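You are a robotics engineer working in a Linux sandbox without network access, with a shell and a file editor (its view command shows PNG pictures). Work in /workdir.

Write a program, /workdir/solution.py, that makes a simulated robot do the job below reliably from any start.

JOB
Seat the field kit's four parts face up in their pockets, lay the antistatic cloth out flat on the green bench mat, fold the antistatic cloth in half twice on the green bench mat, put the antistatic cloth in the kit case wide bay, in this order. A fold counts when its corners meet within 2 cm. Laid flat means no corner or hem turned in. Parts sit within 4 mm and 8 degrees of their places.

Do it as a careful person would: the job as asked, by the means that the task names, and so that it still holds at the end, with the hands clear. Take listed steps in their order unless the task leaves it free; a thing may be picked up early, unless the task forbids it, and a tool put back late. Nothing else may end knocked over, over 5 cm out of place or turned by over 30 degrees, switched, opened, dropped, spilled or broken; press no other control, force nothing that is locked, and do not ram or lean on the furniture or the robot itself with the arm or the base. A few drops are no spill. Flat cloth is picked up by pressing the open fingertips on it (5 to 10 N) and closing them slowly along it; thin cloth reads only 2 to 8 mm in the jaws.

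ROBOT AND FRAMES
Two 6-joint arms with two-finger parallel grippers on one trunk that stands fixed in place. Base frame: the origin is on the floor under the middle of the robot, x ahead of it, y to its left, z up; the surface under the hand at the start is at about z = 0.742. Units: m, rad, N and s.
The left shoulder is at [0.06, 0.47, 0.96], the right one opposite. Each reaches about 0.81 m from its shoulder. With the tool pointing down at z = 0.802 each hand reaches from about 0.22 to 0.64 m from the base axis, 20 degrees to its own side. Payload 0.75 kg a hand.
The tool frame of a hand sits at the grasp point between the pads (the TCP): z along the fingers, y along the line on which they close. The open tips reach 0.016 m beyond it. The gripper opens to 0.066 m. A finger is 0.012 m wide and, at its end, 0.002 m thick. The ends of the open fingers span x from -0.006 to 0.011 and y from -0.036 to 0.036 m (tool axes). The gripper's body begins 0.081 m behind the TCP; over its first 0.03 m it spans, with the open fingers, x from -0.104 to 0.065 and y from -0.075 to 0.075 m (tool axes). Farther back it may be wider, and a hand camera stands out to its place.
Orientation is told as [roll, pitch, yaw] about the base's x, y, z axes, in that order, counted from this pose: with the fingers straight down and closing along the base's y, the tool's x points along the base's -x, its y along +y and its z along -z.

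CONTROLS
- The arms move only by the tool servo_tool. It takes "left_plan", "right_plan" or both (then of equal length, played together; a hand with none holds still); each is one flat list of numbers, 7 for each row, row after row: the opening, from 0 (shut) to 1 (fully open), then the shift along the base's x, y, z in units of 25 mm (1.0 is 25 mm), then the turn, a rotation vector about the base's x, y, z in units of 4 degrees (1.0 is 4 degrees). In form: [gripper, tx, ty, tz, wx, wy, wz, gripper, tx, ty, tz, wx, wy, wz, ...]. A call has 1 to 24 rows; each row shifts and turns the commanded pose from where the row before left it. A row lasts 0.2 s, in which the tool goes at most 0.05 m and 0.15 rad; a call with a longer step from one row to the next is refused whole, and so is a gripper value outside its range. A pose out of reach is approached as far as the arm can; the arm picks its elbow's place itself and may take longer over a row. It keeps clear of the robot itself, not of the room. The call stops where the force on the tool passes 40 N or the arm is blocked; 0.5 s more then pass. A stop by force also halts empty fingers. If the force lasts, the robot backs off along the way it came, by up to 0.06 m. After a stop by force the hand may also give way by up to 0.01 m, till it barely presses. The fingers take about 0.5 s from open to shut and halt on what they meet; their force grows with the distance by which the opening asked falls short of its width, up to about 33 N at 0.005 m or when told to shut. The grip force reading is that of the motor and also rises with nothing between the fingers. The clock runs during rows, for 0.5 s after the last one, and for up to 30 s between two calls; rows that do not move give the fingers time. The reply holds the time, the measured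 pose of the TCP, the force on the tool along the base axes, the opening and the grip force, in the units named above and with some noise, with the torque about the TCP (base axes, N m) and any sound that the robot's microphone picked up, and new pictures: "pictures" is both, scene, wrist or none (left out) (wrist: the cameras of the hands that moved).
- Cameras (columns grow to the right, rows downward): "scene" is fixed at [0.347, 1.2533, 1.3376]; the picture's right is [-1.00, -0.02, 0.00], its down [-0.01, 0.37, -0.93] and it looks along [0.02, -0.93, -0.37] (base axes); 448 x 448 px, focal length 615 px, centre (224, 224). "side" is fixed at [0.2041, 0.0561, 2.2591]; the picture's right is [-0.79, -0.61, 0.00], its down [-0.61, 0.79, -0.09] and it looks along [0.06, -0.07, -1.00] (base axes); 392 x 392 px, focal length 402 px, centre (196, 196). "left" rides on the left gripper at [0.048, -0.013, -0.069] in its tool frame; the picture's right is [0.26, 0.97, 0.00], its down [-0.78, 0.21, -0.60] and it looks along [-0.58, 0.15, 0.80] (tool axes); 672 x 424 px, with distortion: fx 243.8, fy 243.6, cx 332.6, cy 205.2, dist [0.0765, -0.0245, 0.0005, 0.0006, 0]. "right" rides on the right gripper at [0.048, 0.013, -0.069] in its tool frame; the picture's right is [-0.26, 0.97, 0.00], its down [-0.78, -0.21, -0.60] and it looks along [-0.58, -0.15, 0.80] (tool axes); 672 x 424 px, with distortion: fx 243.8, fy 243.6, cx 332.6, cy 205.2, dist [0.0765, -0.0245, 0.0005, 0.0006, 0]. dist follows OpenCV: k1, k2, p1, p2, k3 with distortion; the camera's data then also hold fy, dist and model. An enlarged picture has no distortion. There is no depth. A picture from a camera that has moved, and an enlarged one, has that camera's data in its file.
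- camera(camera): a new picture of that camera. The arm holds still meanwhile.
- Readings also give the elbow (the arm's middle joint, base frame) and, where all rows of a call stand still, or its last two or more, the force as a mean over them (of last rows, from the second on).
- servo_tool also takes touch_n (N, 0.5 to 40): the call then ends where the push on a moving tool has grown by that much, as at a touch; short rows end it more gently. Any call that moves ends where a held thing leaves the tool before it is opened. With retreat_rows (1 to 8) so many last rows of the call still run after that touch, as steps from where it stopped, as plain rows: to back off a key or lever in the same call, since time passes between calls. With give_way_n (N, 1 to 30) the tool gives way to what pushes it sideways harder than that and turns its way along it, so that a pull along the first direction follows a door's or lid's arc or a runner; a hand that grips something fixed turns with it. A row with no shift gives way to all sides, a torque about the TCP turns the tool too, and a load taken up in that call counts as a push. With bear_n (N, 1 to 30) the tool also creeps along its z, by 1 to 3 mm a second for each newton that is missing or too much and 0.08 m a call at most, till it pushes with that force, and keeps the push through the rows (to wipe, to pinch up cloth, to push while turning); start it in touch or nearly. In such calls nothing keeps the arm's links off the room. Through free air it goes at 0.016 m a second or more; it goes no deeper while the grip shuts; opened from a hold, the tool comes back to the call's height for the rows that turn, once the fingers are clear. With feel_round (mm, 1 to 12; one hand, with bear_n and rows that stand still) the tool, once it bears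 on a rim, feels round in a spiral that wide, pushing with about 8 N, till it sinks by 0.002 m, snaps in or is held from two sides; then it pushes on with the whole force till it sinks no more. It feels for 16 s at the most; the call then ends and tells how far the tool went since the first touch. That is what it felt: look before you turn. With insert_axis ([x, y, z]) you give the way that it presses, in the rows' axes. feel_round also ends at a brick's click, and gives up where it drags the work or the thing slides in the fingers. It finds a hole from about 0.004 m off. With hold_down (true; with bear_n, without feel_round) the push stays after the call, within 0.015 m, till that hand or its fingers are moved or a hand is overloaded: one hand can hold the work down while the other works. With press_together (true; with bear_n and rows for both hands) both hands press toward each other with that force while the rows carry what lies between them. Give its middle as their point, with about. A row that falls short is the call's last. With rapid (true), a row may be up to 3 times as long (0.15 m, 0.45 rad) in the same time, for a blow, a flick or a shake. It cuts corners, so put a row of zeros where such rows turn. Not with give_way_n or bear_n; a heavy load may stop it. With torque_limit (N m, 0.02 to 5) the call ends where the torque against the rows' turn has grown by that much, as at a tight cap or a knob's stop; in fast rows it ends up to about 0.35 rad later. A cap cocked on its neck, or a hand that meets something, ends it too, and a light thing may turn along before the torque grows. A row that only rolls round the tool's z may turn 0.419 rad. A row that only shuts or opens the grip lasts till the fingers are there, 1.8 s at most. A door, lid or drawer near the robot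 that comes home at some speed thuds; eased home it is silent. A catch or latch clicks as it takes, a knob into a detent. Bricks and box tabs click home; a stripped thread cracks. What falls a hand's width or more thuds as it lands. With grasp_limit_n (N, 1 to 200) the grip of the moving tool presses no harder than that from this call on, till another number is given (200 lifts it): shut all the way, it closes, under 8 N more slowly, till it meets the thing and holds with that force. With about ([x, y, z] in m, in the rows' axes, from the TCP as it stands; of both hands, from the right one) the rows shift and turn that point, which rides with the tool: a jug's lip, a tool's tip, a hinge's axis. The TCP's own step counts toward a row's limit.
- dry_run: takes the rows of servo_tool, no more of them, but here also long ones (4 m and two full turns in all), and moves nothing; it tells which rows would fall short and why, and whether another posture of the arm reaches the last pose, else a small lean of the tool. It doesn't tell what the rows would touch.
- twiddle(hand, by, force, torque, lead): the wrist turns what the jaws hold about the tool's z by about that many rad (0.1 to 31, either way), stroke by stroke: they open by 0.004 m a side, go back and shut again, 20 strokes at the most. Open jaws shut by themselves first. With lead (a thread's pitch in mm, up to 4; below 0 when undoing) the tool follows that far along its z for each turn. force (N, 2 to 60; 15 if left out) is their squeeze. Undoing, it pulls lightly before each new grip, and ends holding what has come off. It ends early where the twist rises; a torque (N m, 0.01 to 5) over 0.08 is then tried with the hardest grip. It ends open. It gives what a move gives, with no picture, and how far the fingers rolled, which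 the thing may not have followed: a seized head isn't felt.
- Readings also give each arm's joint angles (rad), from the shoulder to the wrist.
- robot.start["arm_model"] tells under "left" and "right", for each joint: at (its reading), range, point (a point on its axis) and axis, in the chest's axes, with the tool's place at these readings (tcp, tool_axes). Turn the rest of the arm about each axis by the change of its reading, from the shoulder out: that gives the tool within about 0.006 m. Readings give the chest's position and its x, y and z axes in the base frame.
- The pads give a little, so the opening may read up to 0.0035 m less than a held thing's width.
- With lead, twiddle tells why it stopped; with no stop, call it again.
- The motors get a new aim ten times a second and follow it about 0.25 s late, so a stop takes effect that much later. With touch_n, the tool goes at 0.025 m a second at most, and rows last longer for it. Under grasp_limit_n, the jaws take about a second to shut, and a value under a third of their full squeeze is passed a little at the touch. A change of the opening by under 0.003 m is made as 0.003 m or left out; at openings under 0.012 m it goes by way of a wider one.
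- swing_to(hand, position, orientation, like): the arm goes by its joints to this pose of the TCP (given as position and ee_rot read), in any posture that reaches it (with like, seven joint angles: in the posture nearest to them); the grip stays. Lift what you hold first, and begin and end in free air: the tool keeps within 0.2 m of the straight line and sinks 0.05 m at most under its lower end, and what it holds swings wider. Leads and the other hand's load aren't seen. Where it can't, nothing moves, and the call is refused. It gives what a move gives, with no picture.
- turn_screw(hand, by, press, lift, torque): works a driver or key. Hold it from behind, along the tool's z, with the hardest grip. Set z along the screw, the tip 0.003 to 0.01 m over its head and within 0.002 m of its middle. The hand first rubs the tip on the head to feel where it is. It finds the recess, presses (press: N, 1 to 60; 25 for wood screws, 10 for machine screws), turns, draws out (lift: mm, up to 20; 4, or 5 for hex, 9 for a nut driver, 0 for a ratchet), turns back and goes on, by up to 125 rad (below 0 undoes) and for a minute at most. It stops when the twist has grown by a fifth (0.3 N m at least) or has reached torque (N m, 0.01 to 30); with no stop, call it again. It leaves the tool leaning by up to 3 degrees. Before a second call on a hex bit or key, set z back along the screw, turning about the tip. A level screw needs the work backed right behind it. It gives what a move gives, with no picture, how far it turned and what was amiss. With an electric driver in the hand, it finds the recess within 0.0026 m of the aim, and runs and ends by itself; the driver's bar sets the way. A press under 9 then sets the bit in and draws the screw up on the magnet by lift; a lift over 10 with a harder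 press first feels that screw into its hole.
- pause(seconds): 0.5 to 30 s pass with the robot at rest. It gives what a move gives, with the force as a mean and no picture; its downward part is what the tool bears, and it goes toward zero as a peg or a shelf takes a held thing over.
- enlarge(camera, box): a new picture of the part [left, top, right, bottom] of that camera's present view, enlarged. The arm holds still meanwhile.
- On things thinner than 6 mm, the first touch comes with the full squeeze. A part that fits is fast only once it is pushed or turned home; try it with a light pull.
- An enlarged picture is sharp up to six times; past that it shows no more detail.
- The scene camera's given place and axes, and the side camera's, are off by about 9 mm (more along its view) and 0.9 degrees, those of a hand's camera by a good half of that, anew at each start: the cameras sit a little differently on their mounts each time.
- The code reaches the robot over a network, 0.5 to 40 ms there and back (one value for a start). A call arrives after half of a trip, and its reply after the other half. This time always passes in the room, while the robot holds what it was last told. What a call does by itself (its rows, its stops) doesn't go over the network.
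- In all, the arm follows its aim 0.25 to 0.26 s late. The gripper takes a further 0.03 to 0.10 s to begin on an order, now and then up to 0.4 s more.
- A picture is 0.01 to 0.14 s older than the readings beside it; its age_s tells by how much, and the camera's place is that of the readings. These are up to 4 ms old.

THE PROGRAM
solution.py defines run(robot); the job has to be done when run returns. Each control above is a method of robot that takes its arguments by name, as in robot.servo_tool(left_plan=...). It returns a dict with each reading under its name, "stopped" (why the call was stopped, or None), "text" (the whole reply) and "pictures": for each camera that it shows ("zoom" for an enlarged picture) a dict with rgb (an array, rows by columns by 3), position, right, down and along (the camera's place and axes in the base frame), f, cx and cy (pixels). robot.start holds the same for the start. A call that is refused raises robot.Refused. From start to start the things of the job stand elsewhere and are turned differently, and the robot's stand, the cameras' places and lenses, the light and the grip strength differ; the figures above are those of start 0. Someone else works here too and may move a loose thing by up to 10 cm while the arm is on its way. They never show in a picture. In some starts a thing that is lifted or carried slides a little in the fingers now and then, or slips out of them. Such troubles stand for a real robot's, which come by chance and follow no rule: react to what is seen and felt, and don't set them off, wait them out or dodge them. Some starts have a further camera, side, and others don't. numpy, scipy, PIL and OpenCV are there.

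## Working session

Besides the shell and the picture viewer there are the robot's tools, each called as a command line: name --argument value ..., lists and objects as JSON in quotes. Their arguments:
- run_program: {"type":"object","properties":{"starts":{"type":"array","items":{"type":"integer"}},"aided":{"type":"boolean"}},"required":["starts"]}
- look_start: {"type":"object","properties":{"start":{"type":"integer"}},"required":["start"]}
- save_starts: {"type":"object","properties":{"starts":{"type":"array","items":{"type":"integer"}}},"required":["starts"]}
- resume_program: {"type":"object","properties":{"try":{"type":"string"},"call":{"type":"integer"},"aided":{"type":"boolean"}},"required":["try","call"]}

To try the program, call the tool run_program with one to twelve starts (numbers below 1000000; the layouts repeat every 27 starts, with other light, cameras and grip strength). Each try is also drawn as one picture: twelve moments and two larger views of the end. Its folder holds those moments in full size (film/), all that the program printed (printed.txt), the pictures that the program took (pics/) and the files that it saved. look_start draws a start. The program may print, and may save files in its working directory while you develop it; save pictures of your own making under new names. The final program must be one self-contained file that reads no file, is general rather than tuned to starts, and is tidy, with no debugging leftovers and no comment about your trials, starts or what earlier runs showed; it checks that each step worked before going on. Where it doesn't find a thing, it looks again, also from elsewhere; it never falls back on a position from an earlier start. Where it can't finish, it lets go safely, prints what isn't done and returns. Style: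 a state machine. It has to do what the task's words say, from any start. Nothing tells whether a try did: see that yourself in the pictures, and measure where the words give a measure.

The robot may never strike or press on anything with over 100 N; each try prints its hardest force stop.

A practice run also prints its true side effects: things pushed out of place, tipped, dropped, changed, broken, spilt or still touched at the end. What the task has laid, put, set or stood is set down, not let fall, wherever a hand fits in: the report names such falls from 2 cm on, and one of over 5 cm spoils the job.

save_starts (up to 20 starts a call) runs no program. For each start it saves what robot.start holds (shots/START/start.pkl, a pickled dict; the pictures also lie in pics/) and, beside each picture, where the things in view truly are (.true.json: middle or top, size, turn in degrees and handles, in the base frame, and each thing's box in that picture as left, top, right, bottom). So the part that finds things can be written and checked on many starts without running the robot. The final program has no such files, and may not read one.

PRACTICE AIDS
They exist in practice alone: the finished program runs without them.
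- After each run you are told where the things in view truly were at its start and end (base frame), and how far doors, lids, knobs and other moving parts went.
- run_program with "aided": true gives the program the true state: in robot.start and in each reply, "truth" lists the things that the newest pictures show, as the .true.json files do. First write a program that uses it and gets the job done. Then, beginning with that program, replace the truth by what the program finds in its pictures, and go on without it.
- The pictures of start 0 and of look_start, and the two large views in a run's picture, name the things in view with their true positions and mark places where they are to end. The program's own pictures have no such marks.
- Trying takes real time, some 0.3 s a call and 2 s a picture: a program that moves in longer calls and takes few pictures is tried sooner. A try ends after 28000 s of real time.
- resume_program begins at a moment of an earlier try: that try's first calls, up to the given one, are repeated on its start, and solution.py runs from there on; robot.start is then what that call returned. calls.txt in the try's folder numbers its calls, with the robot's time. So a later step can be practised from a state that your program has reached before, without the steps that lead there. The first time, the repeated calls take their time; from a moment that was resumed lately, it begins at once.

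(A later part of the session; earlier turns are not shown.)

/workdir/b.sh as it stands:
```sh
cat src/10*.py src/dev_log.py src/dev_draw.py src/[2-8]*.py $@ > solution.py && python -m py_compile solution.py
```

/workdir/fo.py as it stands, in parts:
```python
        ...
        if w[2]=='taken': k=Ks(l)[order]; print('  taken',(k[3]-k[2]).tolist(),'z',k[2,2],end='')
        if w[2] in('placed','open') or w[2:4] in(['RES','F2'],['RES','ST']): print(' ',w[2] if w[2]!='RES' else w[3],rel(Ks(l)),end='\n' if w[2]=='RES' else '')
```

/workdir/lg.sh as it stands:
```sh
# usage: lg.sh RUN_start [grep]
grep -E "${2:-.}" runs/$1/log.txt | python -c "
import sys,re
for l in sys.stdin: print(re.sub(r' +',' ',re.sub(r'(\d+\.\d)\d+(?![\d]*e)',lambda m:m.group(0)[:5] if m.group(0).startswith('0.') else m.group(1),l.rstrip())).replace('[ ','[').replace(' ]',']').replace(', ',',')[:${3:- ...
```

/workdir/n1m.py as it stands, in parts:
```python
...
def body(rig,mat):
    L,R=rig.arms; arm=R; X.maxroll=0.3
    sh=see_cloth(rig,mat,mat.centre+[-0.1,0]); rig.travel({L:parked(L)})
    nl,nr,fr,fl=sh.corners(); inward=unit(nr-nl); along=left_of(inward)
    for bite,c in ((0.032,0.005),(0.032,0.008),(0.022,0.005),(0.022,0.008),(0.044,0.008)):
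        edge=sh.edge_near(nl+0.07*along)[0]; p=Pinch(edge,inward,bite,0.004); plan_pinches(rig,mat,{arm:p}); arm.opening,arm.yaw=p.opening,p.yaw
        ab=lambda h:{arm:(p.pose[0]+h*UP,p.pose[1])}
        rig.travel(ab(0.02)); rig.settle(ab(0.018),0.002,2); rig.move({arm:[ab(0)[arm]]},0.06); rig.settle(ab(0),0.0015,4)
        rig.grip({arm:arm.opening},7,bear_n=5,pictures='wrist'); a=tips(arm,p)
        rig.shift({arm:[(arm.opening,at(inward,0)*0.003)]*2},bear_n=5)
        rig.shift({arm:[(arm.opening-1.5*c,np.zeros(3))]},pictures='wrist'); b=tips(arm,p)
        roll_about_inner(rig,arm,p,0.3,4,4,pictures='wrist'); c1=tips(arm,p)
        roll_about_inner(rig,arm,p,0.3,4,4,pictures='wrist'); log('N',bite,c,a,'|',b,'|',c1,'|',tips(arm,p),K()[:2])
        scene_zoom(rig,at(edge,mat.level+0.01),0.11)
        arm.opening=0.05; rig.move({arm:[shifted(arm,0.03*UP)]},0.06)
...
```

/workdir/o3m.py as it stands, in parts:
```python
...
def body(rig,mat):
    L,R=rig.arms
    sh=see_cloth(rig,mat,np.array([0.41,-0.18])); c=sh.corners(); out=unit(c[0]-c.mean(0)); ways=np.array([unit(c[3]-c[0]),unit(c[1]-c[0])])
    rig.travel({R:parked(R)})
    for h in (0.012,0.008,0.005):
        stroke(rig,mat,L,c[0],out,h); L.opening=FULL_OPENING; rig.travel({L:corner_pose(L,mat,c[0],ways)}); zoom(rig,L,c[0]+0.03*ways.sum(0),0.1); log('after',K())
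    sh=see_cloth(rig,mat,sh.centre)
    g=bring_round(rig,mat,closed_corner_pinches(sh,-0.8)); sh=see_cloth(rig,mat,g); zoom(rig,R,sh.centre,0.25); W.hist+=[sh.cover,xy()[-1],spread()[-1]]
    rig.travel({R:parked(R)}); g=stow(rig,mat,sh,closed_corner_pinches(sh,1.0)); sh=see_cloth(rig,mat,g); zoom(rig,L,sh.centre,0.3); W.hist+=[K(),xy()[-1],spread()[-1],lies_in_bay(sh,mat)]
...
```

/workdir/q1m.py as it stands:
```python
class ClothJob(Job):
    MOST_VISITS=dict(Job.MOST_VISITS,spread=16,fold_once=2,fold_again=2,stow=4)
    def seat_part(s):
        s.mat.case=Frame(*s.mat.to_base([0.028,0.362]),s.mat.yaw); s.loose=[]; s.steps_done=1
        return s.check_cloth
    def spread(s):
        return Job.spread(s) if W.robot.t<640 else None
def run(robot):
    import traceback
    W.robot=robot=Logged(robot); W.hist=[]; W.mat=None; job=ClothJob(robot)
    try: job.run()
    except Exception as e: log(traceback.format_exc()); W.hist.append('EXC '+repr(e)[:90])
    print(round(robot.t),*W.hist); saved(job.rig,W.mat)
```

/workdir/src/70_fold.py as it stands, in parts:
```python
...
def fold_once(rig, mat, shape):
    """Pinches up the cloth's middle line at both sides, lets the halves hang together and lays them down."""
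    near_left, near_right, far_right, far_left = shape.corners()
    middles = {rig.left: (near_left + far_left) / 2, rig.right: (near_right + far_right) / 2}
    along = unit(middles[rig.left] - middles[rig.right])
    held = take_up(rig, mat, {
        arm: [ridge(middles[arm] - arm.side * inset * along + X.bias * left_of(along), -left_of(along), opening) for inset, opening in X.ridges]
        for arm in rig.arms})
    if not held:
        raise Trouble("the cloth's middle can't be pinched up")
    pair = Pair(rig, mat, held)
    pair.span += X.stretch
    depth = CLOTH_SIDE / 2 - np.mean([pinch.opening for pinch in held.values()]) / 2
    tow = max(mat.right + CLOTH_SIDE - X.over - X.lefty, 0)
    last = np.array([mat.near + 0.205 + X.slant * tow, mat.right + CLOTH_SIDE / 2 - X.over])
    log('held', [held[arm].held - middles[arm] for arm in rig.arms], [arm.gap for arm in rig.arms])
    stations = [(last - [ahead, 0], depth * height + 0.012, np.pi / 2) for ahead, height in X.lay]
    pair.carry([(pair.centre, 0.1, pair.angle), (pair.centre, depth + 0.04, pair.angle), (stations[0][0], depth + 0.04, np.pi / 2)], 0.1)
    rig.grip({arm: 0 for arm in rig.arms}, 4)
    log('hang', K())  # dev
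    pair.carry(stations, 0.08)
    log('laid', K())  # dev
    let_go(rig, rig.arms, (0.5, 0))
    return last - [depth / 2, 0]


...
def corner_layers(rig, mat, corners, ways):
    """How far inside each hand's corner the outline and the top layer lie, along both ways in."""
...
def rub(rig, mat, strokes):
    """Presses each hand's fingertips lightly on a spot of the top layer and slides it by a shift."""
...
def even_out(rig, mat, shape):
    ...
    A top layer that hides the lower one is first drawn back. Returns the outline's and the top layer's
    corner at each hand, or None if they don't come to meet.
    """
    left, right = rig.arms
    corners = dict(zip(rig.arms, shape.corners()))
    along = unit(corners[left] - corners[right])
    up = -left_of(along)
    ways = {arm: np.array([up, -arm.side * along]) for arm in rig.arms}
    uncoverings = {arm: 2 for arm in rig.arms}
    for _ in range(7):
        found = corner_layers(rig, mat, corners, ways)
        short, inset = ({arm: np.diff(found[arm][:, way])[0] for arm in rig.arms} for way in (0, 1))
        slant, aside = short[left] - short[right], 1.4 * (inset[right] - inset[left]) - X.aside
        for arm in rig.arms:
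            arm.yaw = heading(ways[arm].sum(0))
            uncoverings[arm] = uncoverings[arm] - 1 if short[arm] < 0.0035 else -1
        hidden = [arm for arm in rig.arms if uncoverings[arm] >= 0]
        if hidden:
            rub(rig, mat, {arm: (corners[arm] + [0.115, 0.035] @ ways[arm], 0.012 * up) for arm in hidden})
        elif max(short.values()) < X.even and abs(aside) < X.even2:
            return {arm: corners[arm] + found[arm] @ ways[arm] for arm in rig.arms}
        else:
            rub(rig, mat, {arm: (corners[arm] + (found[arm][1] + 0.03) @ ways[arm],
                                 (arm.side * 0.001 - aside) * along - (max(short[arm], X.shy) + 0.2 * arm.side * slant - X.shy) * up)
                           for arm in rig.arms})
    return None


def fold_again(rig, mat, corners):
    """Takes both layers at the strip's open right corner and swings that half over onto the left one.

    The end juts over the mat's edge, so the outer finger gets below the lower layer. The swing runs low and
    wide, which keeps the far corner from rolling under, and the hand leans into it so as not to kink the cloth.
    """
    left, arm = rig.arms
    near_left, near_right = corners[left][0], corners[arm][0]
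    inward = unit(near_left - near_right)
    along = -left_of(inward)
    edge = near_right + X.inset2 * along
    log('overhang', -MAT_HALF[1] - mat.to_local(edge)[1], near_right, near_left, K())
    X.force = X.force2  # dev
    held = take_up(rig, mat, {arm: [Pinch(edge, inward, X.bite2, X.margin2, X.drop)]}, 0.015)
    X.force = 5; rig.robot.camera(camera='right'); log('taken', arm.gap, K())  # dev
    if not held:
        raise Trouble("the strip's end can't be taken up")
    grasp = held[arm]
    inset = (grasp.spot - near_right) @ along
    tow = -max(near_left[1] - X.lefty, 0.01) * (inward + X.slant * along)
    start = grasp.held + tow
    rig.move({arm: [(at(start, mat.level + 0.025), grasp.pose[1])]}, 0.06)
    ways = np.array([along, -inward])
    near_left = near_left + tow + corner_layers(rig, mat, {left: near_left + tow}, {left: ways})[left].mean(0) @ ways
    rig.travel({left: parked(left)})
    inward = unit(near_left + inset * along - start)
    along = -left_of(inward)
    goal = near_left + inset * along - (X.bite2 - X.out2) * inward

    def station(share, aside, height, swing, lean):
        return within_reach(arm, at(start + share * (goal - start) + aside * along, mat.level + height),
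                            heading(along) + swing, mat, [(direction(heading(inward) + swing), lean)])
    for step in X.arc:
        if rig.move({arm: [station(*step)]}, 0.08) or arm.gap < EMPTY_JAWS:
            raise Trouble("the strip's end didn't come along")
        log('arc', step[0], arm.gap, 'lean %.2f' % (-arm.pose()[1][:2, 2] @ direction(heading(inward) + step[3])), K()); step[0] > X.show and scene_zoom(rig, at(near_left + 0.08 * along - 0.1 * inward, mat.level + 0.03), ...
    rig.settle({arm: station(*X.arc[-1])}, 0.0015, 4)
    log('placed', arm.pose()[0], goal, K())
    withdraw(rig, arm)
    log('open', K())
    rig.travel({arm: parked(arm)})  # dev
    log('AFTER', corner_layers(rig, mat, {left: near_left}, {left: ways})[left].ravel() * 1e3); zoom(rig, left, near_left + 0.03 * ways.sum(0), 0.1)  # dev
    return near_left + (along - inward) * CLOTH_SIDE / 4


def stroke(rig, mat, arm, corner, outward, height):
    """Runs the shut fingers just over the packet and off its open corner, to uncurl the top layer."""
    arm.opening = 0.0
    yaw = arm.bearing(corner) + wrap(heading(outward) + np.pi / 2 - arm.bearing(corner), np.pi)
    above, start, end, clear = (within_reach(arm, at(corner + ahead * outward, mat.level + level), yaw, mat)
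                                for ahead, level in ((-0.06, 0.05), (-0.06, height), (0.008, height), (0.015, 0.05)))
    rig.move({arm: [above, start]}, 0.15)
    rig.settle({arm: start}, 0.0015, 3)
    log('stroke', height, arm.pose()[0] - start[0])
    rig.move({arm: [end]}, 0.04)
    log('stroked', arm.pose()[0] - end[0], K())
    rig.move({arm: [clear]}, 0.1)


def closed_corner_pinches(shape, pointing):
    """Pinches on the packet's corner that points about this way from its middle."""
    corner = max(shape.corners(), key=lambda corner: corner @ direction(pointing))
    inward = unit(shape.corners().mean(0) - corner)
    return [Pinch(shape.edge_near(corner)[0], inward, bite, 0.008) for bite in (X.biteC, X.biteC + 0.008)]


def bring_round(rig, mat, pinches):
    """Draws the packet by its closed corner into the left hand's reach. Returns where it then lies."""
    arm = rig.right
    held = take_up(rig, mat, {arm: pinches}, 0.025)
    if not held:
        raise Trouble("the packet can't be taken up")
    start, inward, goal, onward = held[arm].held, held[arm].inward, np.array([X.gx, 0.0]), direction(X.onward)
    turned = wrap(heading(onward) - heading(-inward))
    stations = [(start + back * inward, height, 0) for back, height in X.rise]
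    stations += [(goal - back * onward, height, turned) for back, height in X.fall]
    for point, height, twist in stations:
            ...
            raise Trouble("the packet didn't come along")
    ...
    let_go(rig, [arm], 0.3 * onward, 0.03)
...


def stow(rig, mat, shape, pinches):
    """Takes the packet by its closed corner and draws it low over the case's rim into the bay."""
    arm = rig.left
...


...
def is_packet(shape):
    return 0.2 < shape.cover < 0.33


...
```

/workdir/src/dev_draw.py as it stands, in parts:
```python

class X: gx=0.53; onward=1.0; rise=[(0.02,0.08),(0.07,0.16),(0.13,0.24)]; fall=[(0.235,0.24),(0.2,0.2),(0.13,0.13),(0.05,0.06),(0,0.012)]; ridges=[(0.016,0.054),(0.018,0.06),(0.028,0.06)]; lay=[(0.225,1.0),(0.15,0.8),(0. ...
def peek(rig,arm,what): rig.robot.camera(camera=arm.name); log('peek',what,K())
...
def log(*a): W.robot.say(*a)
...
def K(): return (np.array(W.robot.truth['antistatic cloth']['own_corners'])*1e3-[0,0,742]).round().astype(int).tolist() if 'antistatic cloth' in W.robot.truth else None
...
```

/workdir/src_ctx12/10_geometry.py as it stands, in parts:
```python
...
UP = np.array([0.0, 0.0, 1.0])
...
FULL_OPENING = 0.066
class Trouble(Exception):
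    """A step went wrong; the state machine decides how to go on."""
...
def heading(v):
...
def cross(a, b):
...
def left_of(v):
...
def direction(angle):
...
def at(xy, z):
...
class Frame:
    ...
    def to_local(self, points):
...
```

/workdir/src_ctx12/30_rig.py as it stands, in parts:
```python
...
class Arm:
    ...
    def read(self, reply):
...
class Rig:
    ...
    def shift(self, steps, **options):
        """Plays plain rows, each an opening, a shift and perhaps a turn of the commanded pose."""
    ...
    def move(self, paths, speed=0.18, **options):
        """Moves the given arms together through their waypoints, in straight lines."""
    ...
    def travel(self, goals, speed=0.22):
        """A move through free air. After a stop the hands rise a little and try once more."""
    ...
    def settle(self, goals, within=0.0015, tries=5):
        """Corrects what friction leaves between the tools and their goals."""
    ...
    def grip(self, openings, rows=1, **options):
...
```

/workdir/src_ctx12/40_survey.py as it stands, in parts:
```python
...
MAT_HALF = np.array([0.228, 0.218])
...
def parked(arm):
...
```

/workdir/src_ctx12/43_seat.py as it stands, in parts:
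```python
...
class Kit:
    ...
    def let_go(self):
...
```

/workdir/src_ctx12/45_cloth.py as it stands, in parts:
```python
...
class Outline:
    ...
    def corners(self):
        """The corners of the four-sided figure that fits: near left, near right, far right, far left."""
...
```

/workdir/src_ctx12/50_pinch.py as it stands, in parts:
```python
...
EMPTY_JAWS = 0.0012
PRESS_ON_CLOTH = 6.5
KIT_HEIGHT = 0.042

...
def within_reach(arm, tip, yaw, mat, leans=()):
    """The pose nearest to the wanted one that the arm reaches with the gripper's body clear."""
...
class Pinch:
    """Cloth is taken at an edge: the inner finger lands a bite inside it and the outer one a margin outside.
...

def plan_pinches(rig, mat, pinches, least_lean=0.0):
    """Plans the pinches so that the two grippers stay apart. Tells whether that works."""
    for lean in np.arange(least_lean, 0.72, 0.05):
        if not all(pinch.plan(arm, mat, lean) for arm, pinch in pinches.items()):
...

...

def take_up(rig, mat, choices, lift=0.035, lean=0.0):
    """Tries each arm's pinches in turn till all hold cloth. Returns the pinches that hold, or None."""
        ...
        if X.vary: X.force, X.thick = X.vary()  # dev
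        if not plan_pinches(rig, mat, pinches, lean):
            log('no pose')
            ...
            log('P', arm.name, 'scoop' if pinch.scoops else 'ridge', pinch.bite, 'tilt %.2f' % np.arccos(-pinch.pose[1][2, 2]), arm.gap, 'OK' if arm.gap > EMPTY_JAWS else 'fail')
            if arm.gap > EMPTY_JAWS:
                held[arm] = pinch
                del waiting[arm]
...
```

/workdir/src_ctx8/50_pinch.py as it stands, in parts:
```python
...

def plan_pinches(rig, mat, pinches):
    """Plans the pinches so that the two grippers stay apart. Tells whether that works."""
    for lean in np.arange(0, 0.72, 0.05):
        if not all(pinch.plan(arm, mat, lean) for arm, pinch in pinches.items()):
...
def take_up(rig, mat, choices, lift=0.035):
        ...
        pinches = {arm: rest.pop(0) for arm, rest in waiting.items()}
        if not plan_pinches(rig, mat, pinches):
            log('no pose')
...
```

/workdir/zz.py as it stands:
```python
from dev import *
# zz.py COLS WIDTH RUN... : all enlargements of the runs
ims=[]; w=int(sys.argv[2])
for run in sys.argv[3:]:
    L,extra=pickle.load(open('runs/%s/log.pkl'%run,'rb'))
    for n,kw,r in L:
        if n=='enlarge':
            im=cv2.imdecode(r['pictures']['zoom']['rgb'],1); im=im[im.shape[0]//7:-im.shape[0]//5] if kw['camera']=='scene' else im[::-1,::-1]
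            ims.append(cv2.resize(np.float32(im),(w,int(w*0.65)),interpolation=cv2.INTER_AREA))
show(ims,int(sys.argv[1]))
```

View /workdir/v/a.png

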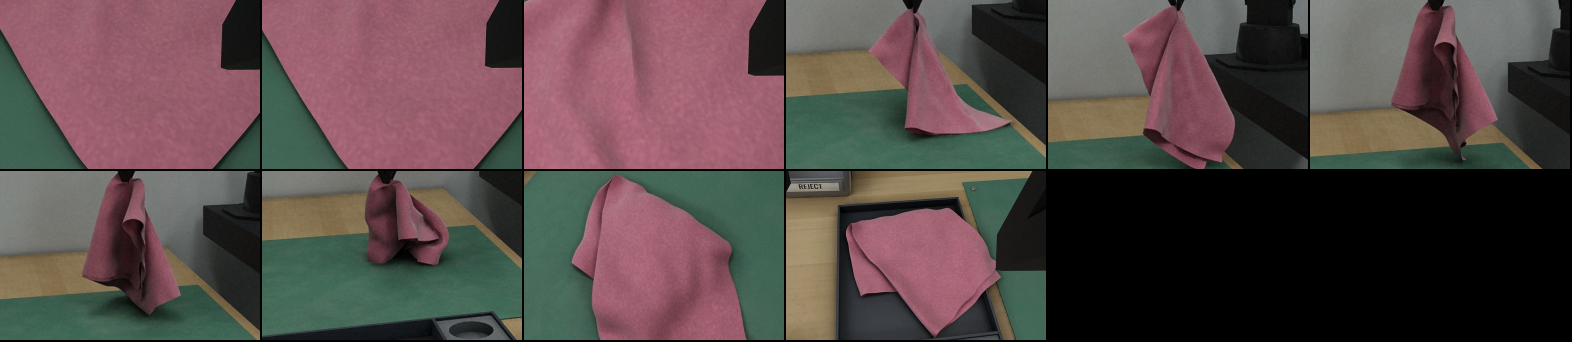

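```bash
cd /workdir; python - <<'E'
s=open('src/70_fold.py').read()
a=s.index("    start, inward, goal, onward = held[arm].held"); b=s.index("def stow(")
s=s[:a]+'''    path, pointing = swivel_path(held[arm].held, heading(-held[arm].inward))
    heights = np.r_[np.full(len(path) - 1, X.low), 0.012]
    poses = [within_reach(arm, at(point, mat.level + height), arm.yaw + way - pointing[0], mat) for point, way, height in zip(path, pointing, heights)]
    if rig.move({arm: poses}, 0.07) or arm.gap < EMPTY_JAWS:
        raise Trouble("the packet didn't come along")
    log('round', K(), path[-1], pointing[-1])
    let_go(rig, [arm], 0.3 * direction(pointing[-1]), 0.03)
    return path[-1] - 0.1 * direction(pointing[-1])


'''+s[b:]
s=s.replace("def bring_round(",'''def swivel_path(start, pointing):
    """The gentlest left-hand bend that ends where both hands reach, and the way the trailing packet points along it."""
    for slip in np.arange(0.2, 1.5, 0.02):
        path, ways = [start], [pointing]
        while path[-1][1] < X.gy and len(path) < 25:
            bend = min(slip, X.most - ways[-1])
            path.append(path[-1] + 0.02 * direction(ways[-1] + bend + 0.07 * np.sin(bend)))
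            ways.append(ways[-1] + 0.02 * np.sin(bend) / 0.15)
        if path[-1][1] >= X.gy and path[-1][0] < X.gx:
            break
    log('slip', slip)
    return path, ways


def bring_round(''')
a=s.index("def stroke("); b=s.index("def closed_corner_pinches(")
s=s[:a]+'''def uncurl(rig, mat, arm, corner, outward, height):
    """One finger skids away from the packet's open corner, holding the other just high enough to brush it flat."""
    arm.opening = FULL_OPENING
    tip = at(corner + (0.014 - FULL_OPENING / 2) * outward - X.side * left_of(outward), mat.level + 0.008)
    pose = within_reach(arm, tip, heading(outward) - np.pi / 2, mat, [(outward, height / FULL_OPENING)])
    rig.move({arm: [(tip + lift * UP, pose[1]) for lift in (0.06, 0.015)]}, 0.15)
    rig.settle({arm: (tip + 0.012 * UP, pose[1])}, 0.002, 3)
    rig.move({arm: [(tip - 0.004 * UP, pose[1])]}, 0.03)
    rig.grip({arm: FULL_OPENING}, 6, bear_n=X.rub)
    for _ in range(3):
        log('uncurl', (arm.pose()[0] - tip) * 1e3, 'rise %.4f' % (-FULL_OPENING * arm.pose()[1][:2, 2] @ outward), K())
        rig.shift({arm: [(FULL_OPENING, at(outward, 0) * 0.005)] * 4}, bear_n=X.rub)
    log('uncurl', (arm.pose()[0] - tip) * 1e3, 'rise %.4f' % (-FULL_OPENING * arm.pose()[1][:2, 2] @ outward), K())
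    rig.shift({arm: [(FULL_OPENING, 0.012 * UP)] * 4})


'''+s[b:]
open('src/70_fold.py','w').write(s)
s=open('src/dev_draw.py').read()
import re
s=re.sub(r"gx=0.53;.*?\(0,0.012\)\]; ","gx=0.56; gy=-0.005; most=1.85; low=0.025; side=0.01; ",s,1)
open('src/dev_draw.py','w').write(s)
s=open('o3m.py').read()
s=s.replace("for h in (0.012,0.008,0.005):","for h in (0.007,0.004):").replace("stroke(rig,mat,L,c[0],out,h); L.opening=FULL_OPENING;","uncurl(rig,mat,R,c[0],-ways[1],h); rig.travel({R:parked(R)}); L.opening=FULL_OPENING;").replace("log('after',K())","log('after',K()); rig.travel({L:parked(L)})").replace("rig.travel({R:parked(R)})\n    for","rig.travel({L:parked(L)})\n    for")
open('o3m.py','w').write(s)
E
sh b.sh res.py o3m.py; grep -h "taken" runs/072_start{3,8,9,16,17,19,20,1,4,11}/log.txt | cut -d' ' -f4 | tr '\n' ' '
```

```text
0.0031 0.0025 0.0018 the the 0.0025 0.0024 0.0015 0.0027 0.0023 0.0027 0.0022 <stdin>:50: DeprecationWarning: 'count' is passed as positional argument
```

resume_program --try "072_start4" --call 350 --aided true

```text
start 4: the program ran to its end; ended at 550 s after 98 calls; force stops 0; side effects: none; picture: runs/074_start4/film.png
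truly, at the start (base frame, m): strap tester middle [0.316, 0.225, 0.757], turned 111.0 degrees; earthing block middle [0.443, 0.462, 0.759], turned -124.0 degrees; fuse pack middle [0.331, 0.481, 0.757], turned 179.0 degrees; cord reel middle [0.303, 0.305, 0.756], turned 123.0 degrees; antistatic cloth middle [0.511, -0.452, 0.757], its own corners [[0.38, -0.437, 0.741], [0.513, -0.388, 0.741], [0.569, -0.545, 0.741], [0.492, -0.563, 0.741]], 27% lying open; green bench mat top [0.5, -0.09, 0.742], turned -90.0 degrees; kit case wide bay top [0.565, 0.272, 0.744], turned -90.0 degrees; kit case middle [0.528, 0.272, 0.753], turned -180.0 degrees
truly, at the end (base frame, m): strap tester middle [0.316, 0.225, 0.757], turned 111.0 degrees; earthing block middle [0.443, 0.462, 0.759], turned -124.0 degrees; fuse pack middle [0.331, 0.481, 0.757], turned 179.0 degrees; cord reel middle [0.303, 0.305, 0.756], turned 123.0 degrees; antistatic cloth middle [0.519, -0.058, 0.747], its own corners [[0.451, -0.149, 0.746], [0.471, -0.157, 0.743], [0.433, -0.142, 0.753], [0.436, -0.148, 0.744]], 26% lying open; green bench mat top [0.5, -0.09, 0.742], turned -90.0 degrees; kit case wide bay top [0.565, 0.272, 0.744], turned -90.0 degrees
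549.9 0.2594859543048986 41 42 EXC Trouble("the packet can't be taken up")
```

```bash
cd /workdir; R=$(ls runs | tail -1); echo $R; sh lg.sh $R 'uncurl|after|round|slip|P |SHORT' 160; python zz.py 4 300 $R
```

```text
074_start4
15 t448 uncurl [1.4 0.102 -6.9] rise 0.006 [[325,-93,6],[323,-93,1],[328,-122,20],[323,-92,8]]
16 t449 uncurl [5.2 13.0 -6.5] rise 0.007 [[325,-93,6],[323,-93,1],[331,-116,21],[323,-92,8]]
17 t450 uncurl [9.7 30.8 -6.4] rise 0.007 [[325,-93,5],[323,-93,1],[331,-105,20],[324,-91,7]]
18 t452 uncurl [12.3 52.1 -6.7] rise 0.007 [[325,-93,4],[323,-93,1],[333,-82,5],[324,-91,6]]
24 t460 after [[325,-93,5],[323,-93,1],[331,-89,16],[323,-91,7]]
31 t473 uncurl [1.1 1.3 -7.2] rise 0.003 [[325,-93,5],[323,-93,1],[332,-89,17],[323,-91,7]]
32 t474 uncurl [6.1 13.1 -7.6] rise 0.003 [[329,-87,4],[323,-93,1],[338,-80,16],[327,-86,6]]
33 t476 uncurl [9.5 30.5 -7.8] rise 0.004 [[330,-85,3],[323,-93,1],[346,-61,8],[332,-74,3]]
34 t477 uncurl [11.8 51.1 -8.0] rise 0.004 [[334,-67,2],[323,-93,0],[352,-40,7],[336,-52,2]]
40 t485 after [[334,-67,2],[323,-93,1],[342,-46,9],[336,-52,1]]
77 t525 P right scoop 0.036 tilt 0.04 0.003 OK
77 t525 slip 1.1
79 t532 round [[451,-149,3],[471,-157,1],[433,-142,11],[436,-148,2]] [0.556 0.012] 0.841
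83 t539 SHORT out of reach,: row 15 (row 15: joint 5 at its end (1 is at the shoulder); short by 0.006 m and 0.035 rad)
```

View /workdir/v/a.png

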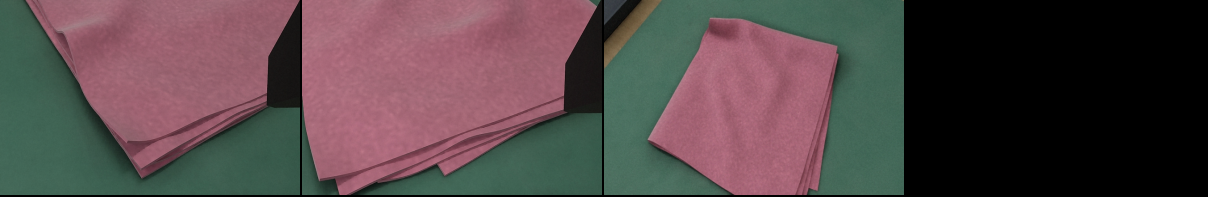

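```bash
cd /workdir; for r in runs/072_start* runs/070_start* ; do g=$(grep -E " (taken|arc) " $r/log.txt | awk '{print ($3=="taken")?$4:$5}' | head -8 | tr '\n' ' '); [ -n "$g" ] && echo ${r#runs/} $g; done; cat runs/072*/log.txt | grep " P .*scoop 0.02 .*OK" | awk '{print $9}' | sort | uniq -c | awk '{printf "%s:%s ",$2,$1}'
```

```text
072_start1 0.0023 0.0023 0.0023 0.0023 0.0023 0.0023 0.0023 0.0023
072_start11 0.0022 0.0022 0.0022 0.0022 0.0022 0.0022 0.0022 0.0022
072_start16 0.0025 0.0025 0.0025 0.0025 0.0025 0.0025 0.0025 0.0025
072_start17 0.0024 0.0022 0.0022 0.0022 0.0022 0.0022 0.0022 0.0022
072_start19 0.0015 0.0015 0.0015 0.0015 0.0015 0.0015 0.0015 0.0015
072_start20 0.0027 0.0027 0.0027 0.0027 0.0027 0.0027 0.0027 0.0027
072_start3 0.0031 0.0027 0.0027 0.0027 0.0027 0.0027 0.0027 0.0027
072_start4 0.0027 0.0027 0.0027 0.0027 0.0027 0.0027 0.0027 0.0027
072_start8 0.0025 0.0025 0.0025 0.0025 0.0025 0.0025 0.0025 0.0025
072_start9 0.0018 0.0018 0.0018 0.0018 0.0018 0.0018 0.0018 0.0018
070_start11 0.0034 0.0034 0.0034 0.0034 0.0034 0.0034 0.0034 0.0034
070_start12 0.003 0.003 0.003 0.003 0.003 0.003 0.003 0.003
070_start16 0.0035 0.0032 0.0032 0.0032 0.0032 0.0032 0.0032 0.0032
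070_start17 0.0024 0.0024 0.0022 0.0024 0.0022 0.0024 0.0024 0.0024
070_start2 0.0025 0.0025 0.0025 0.0025 0.0025 0.0025 0.0025 0.0025
070_start4 0.002 0.002 0.002 0.002 0.002 0.002 0.002 0.002
070_start6 0.0034 0.0034 0.0036 0.0036 0.0036 0.0034 0.0034 0.0034
0.0013:2 0.0014:2 0.0015:1 0.0016:6 0.0017:5 0.0018:23 0.0019:3 0.002:11 0.0021:4 0.0022:2 0.0023:6 0.0024:2 0.0025:2 0.0026:1 0.0027:1 0.0029:1 0.003:1 0.0036:1 0.0078:1 0.0092:1 
```

```bash
cd /workdir; for r in runs/072_start* runs/070_start* ; do g=$(grep -E " taken " $r/log.txt | awk '{print $4}' | head -1); [ -n "$g" ] && echo ${r#runs/} $g ridge $(grep " P right ridge 0.05" $r/log.txt | awk '{print $9}'| head -1) scoops $(grep " P right scoop" $r/log.txt | grep -v "0.021\|0.036" | awk '{print $9*10000}' | sort -n | tr '\n' ' '); done
```

```text
072_start1 0.0023 ridge 0.0023 scoops 0 13 18 23 26 31 31
072_start11 0.0022 ridge 0.0027 scoops 17 20 28 29 92
072_start16 0.0025 ridge 0.0085 scoops 16 16 18 23 28 30 37
072_start17 0.0024 ridge 0.0028 scoops 20 20 20 20 22 22 24
072_start19 0.0015 ridge 0.0029 scoops 0 0 0 0 1 13 16 21 21 25 27
072_start20 0.0027 ridge 0.0024 scoops 0 16 16 19 19 22 27
072_start3 0.0031 ridge 0.0023 scoops 20 20 23 23 27 27 35
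072_start4 0.0027 ridge 0.0027 scoops 0 17 17 17 17 20 37 75
072_start8 0.0025 ridge 0.0023 scoops 16 18 18 18 18 21 23 23 23 23 25 30
072_start9 0.0018 ridge 0.0092 scoops 2 14 16 18 18 21 25
070_start11 0.0034 ridge 0.0027 scoops 0 0 0 17 20 20 25 34 94
070_start12 0.003 ridge 0.0021 scoops 21 27 30
070_start16 0.0035 ridge 0.0023 scoops 0 16 16 18 18 23 25 25 35
070_start17 0.0024 ridge 0.0028 scoops 13 15 15 18 20 24 29
070_start2 0.0025 ridge 0.0034 scoops 17 17 22 25 25
070_start4 0.002 ridge 0.0031 scoops 3 14 17 17 20
070_start6 0.0034 ridge 0.0029 scoops 16 18 20 20 22 29 34
```

```bash
cd /workdir; cat > ed.py <<'E'
def sub(f,a,b):
    f=f if '/' in f or f.endswith('m.py') else [x for x in __import__('glob').glob('src/*') if x.startswith('src/'+f)][0]
    s=open(f).read(); assert s.count(a)==1,(f,a,s.count(a)); open(f,'w').write(s.replace(a,b))
def between(f,a,b,new):
    f=[x for x in __import__('glob').glob('src/*') if x.startswith('src/'+f)][0]
    s=open(f).read(); i=s.index(a); j=s.index(b,i) if b else len(s); open(f,'w').write(s[:i]+new+s[j:])
E
python - <<'E'
from ed import *
sub('50',"def take_up(rig, mat, choices, lift=0.035, lean=0.0):","def take_up(rig, mat, choices, lift=0.035, least_gap=EMPTY_JAWS):")
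sub('50',"        if not plan_pinches(rig, mat, pinches, lean):","        if not plan_pinches(rig, mat, pinches):")
sub('50',"            if arm.gap > EMPTY_JAWS:\n                held[arm]","            if arm.gap > least_gap:\n                held[arm]")
sub('50',"def plan_pinches(rig, mat, pinches, least_lean=0.0):","def plan_pinches(rig, mat, pinches):")
sub('50',"np.arange(least_lean, 0.72, 0.05)","np.arange(0, 0.72, 0.05)")
sub('50',"PRESS_ON_CLOTH = 6.5\n","TWO_LAYERS = 0.00195\n")
sub('70',"mat.near + 0.205 + X.slant","mat.near + 0.19 + X.slant")
between('70',"    uncoverings = {arm: 2","def fold_again(",'''    uncoverings = {arm: 2 for arm in rig.arms}
    for _ in range(9):
        found = corner_layers(rig, mat, corners, ways)
        short, inset = ({arm: np.diff(found[arm][:, way])[0] for arm in rig.arms} for way in (0, 1))
        slant, aside = short[left] - short[right], 1.15 * (inset[right] - inset[left]) - X.aside
        for arm in rig.arms:
            arm.yaw = heading(ways[arm].sum(0))
        hidden = [arm for arm in rig.arms if short[arm] < 0.0035 and uncoverings[arm] > 0]
        if hidden:
            rub(rig, mat, {arm: (corners[arm] + [0.115, 0.035] @ ways[arm], 0.01 * up) for arm in hidden})
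            uncoverings = {arm: uncoverings[arm] - (arm in hidden) for arm in rig.arms}
        elif max(short.values()) < X.even and abs(aside) < X.even2:
            return {arm: corners[arm] + found[arm] @ ways[arm] for arm in rig.arms}
        else:
            pulls = {arm: 0.85 * max(short[arm] - X.shy, 0) + 0.15 * arm.side * slant for arm in rig.arms}
            rub(rig, mat, {arm: (corners[arm] + (found[arm][1] + 0.03) @ ways[arm], (arm.side * 0.001 - aside) * along - pulls[arm] * up)
                           for arm in rig.arms})
            uncoverings = {arm: int(np.hypot(pulls[arm], aside) > 0.011) for arm in rig.arms}
    return None


''')
sub('70',"""    edge = near_right + X.inset2 * along
""","""    bite = max(X.bite2, 0.006 - MAT_HALF[1] - mat.to_local(near_right)[1])
    pinches = [Pinch(near_right + (X.inset2 + more) * along, inward, bite + more / 2, X.margin2, X.drop) for more in (0, 0.008, 0.016)]
""")
sub('70',"mat.to_local(edge)[1], near_right","mat.to_local(near_right)[1], near_right")
sub('70',"{arm: [Pinch(edge, inward, X.bite2, X.margin2, X.drop)]}, 0.015)","{arm: pinches}, 0.015, TWO_LAYERS)")
sub('70',"(X.bite2 - X.out2)","(grasp.bite - X.out2)")
sub('70',"""    rig.travel({arm: parked(arm)})  # dev
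""","""    uncurl(rig, mat, arm, near_left, inward, X.brush)
    rig.travel({arm: parked(arm)})  # dev
""")
sub('70',"""        rig.shift({arm: [(FULL_OPENING, at(outward, 0) * 0.005)] * 4}, bear_n=X.rub)
""","""        astray = cross(outward, arm.pose()[0] - tip) * left_of(outward)
        rig.shift({arm: [(FULL_OPENING, at(0.02 * outward - astray, 0) / 4)] * 4}, bear_n=X.rub)
""")
sub('70',"    return 0.2 < shape.cover < 0.33","    return 0.22 < shape.cover < 0.31 and shape.length < 0.28")
sub('dev_draw',"gx=0.56; gy=-0.005;","brush=0.0075; gx=0.545; gy=-0.008;"); sub('dev_draw',"over=0.014","over=0.01"); sub('dev_draw',"out2=0.004","out2=0.002"); sub('dev_draw',"aside=0.003","aside=0.002"); sub('dev_draw',"inset2=0.022","inset2=0.024"); sub('dev_draw',"even=0.0075","even=0.0085")
sub('q1m.py','t<640','t<700')
E
sed -i "s/if w\[2\] in('placed','open') or/if w[2] in('open',) or/; s/w\[2:4\] in(\['RES','F2'\],\['RES','ST'\])/w[2:4] in(['RES','F2'],['RES','BR'],['RES','ST'])/" fo.py
sh b.sh q1m.py; python chk.py
```

```text
undefined resumed in run
unused: ['glance', 'guarded', 'peek', 'run']
X missing set()
```

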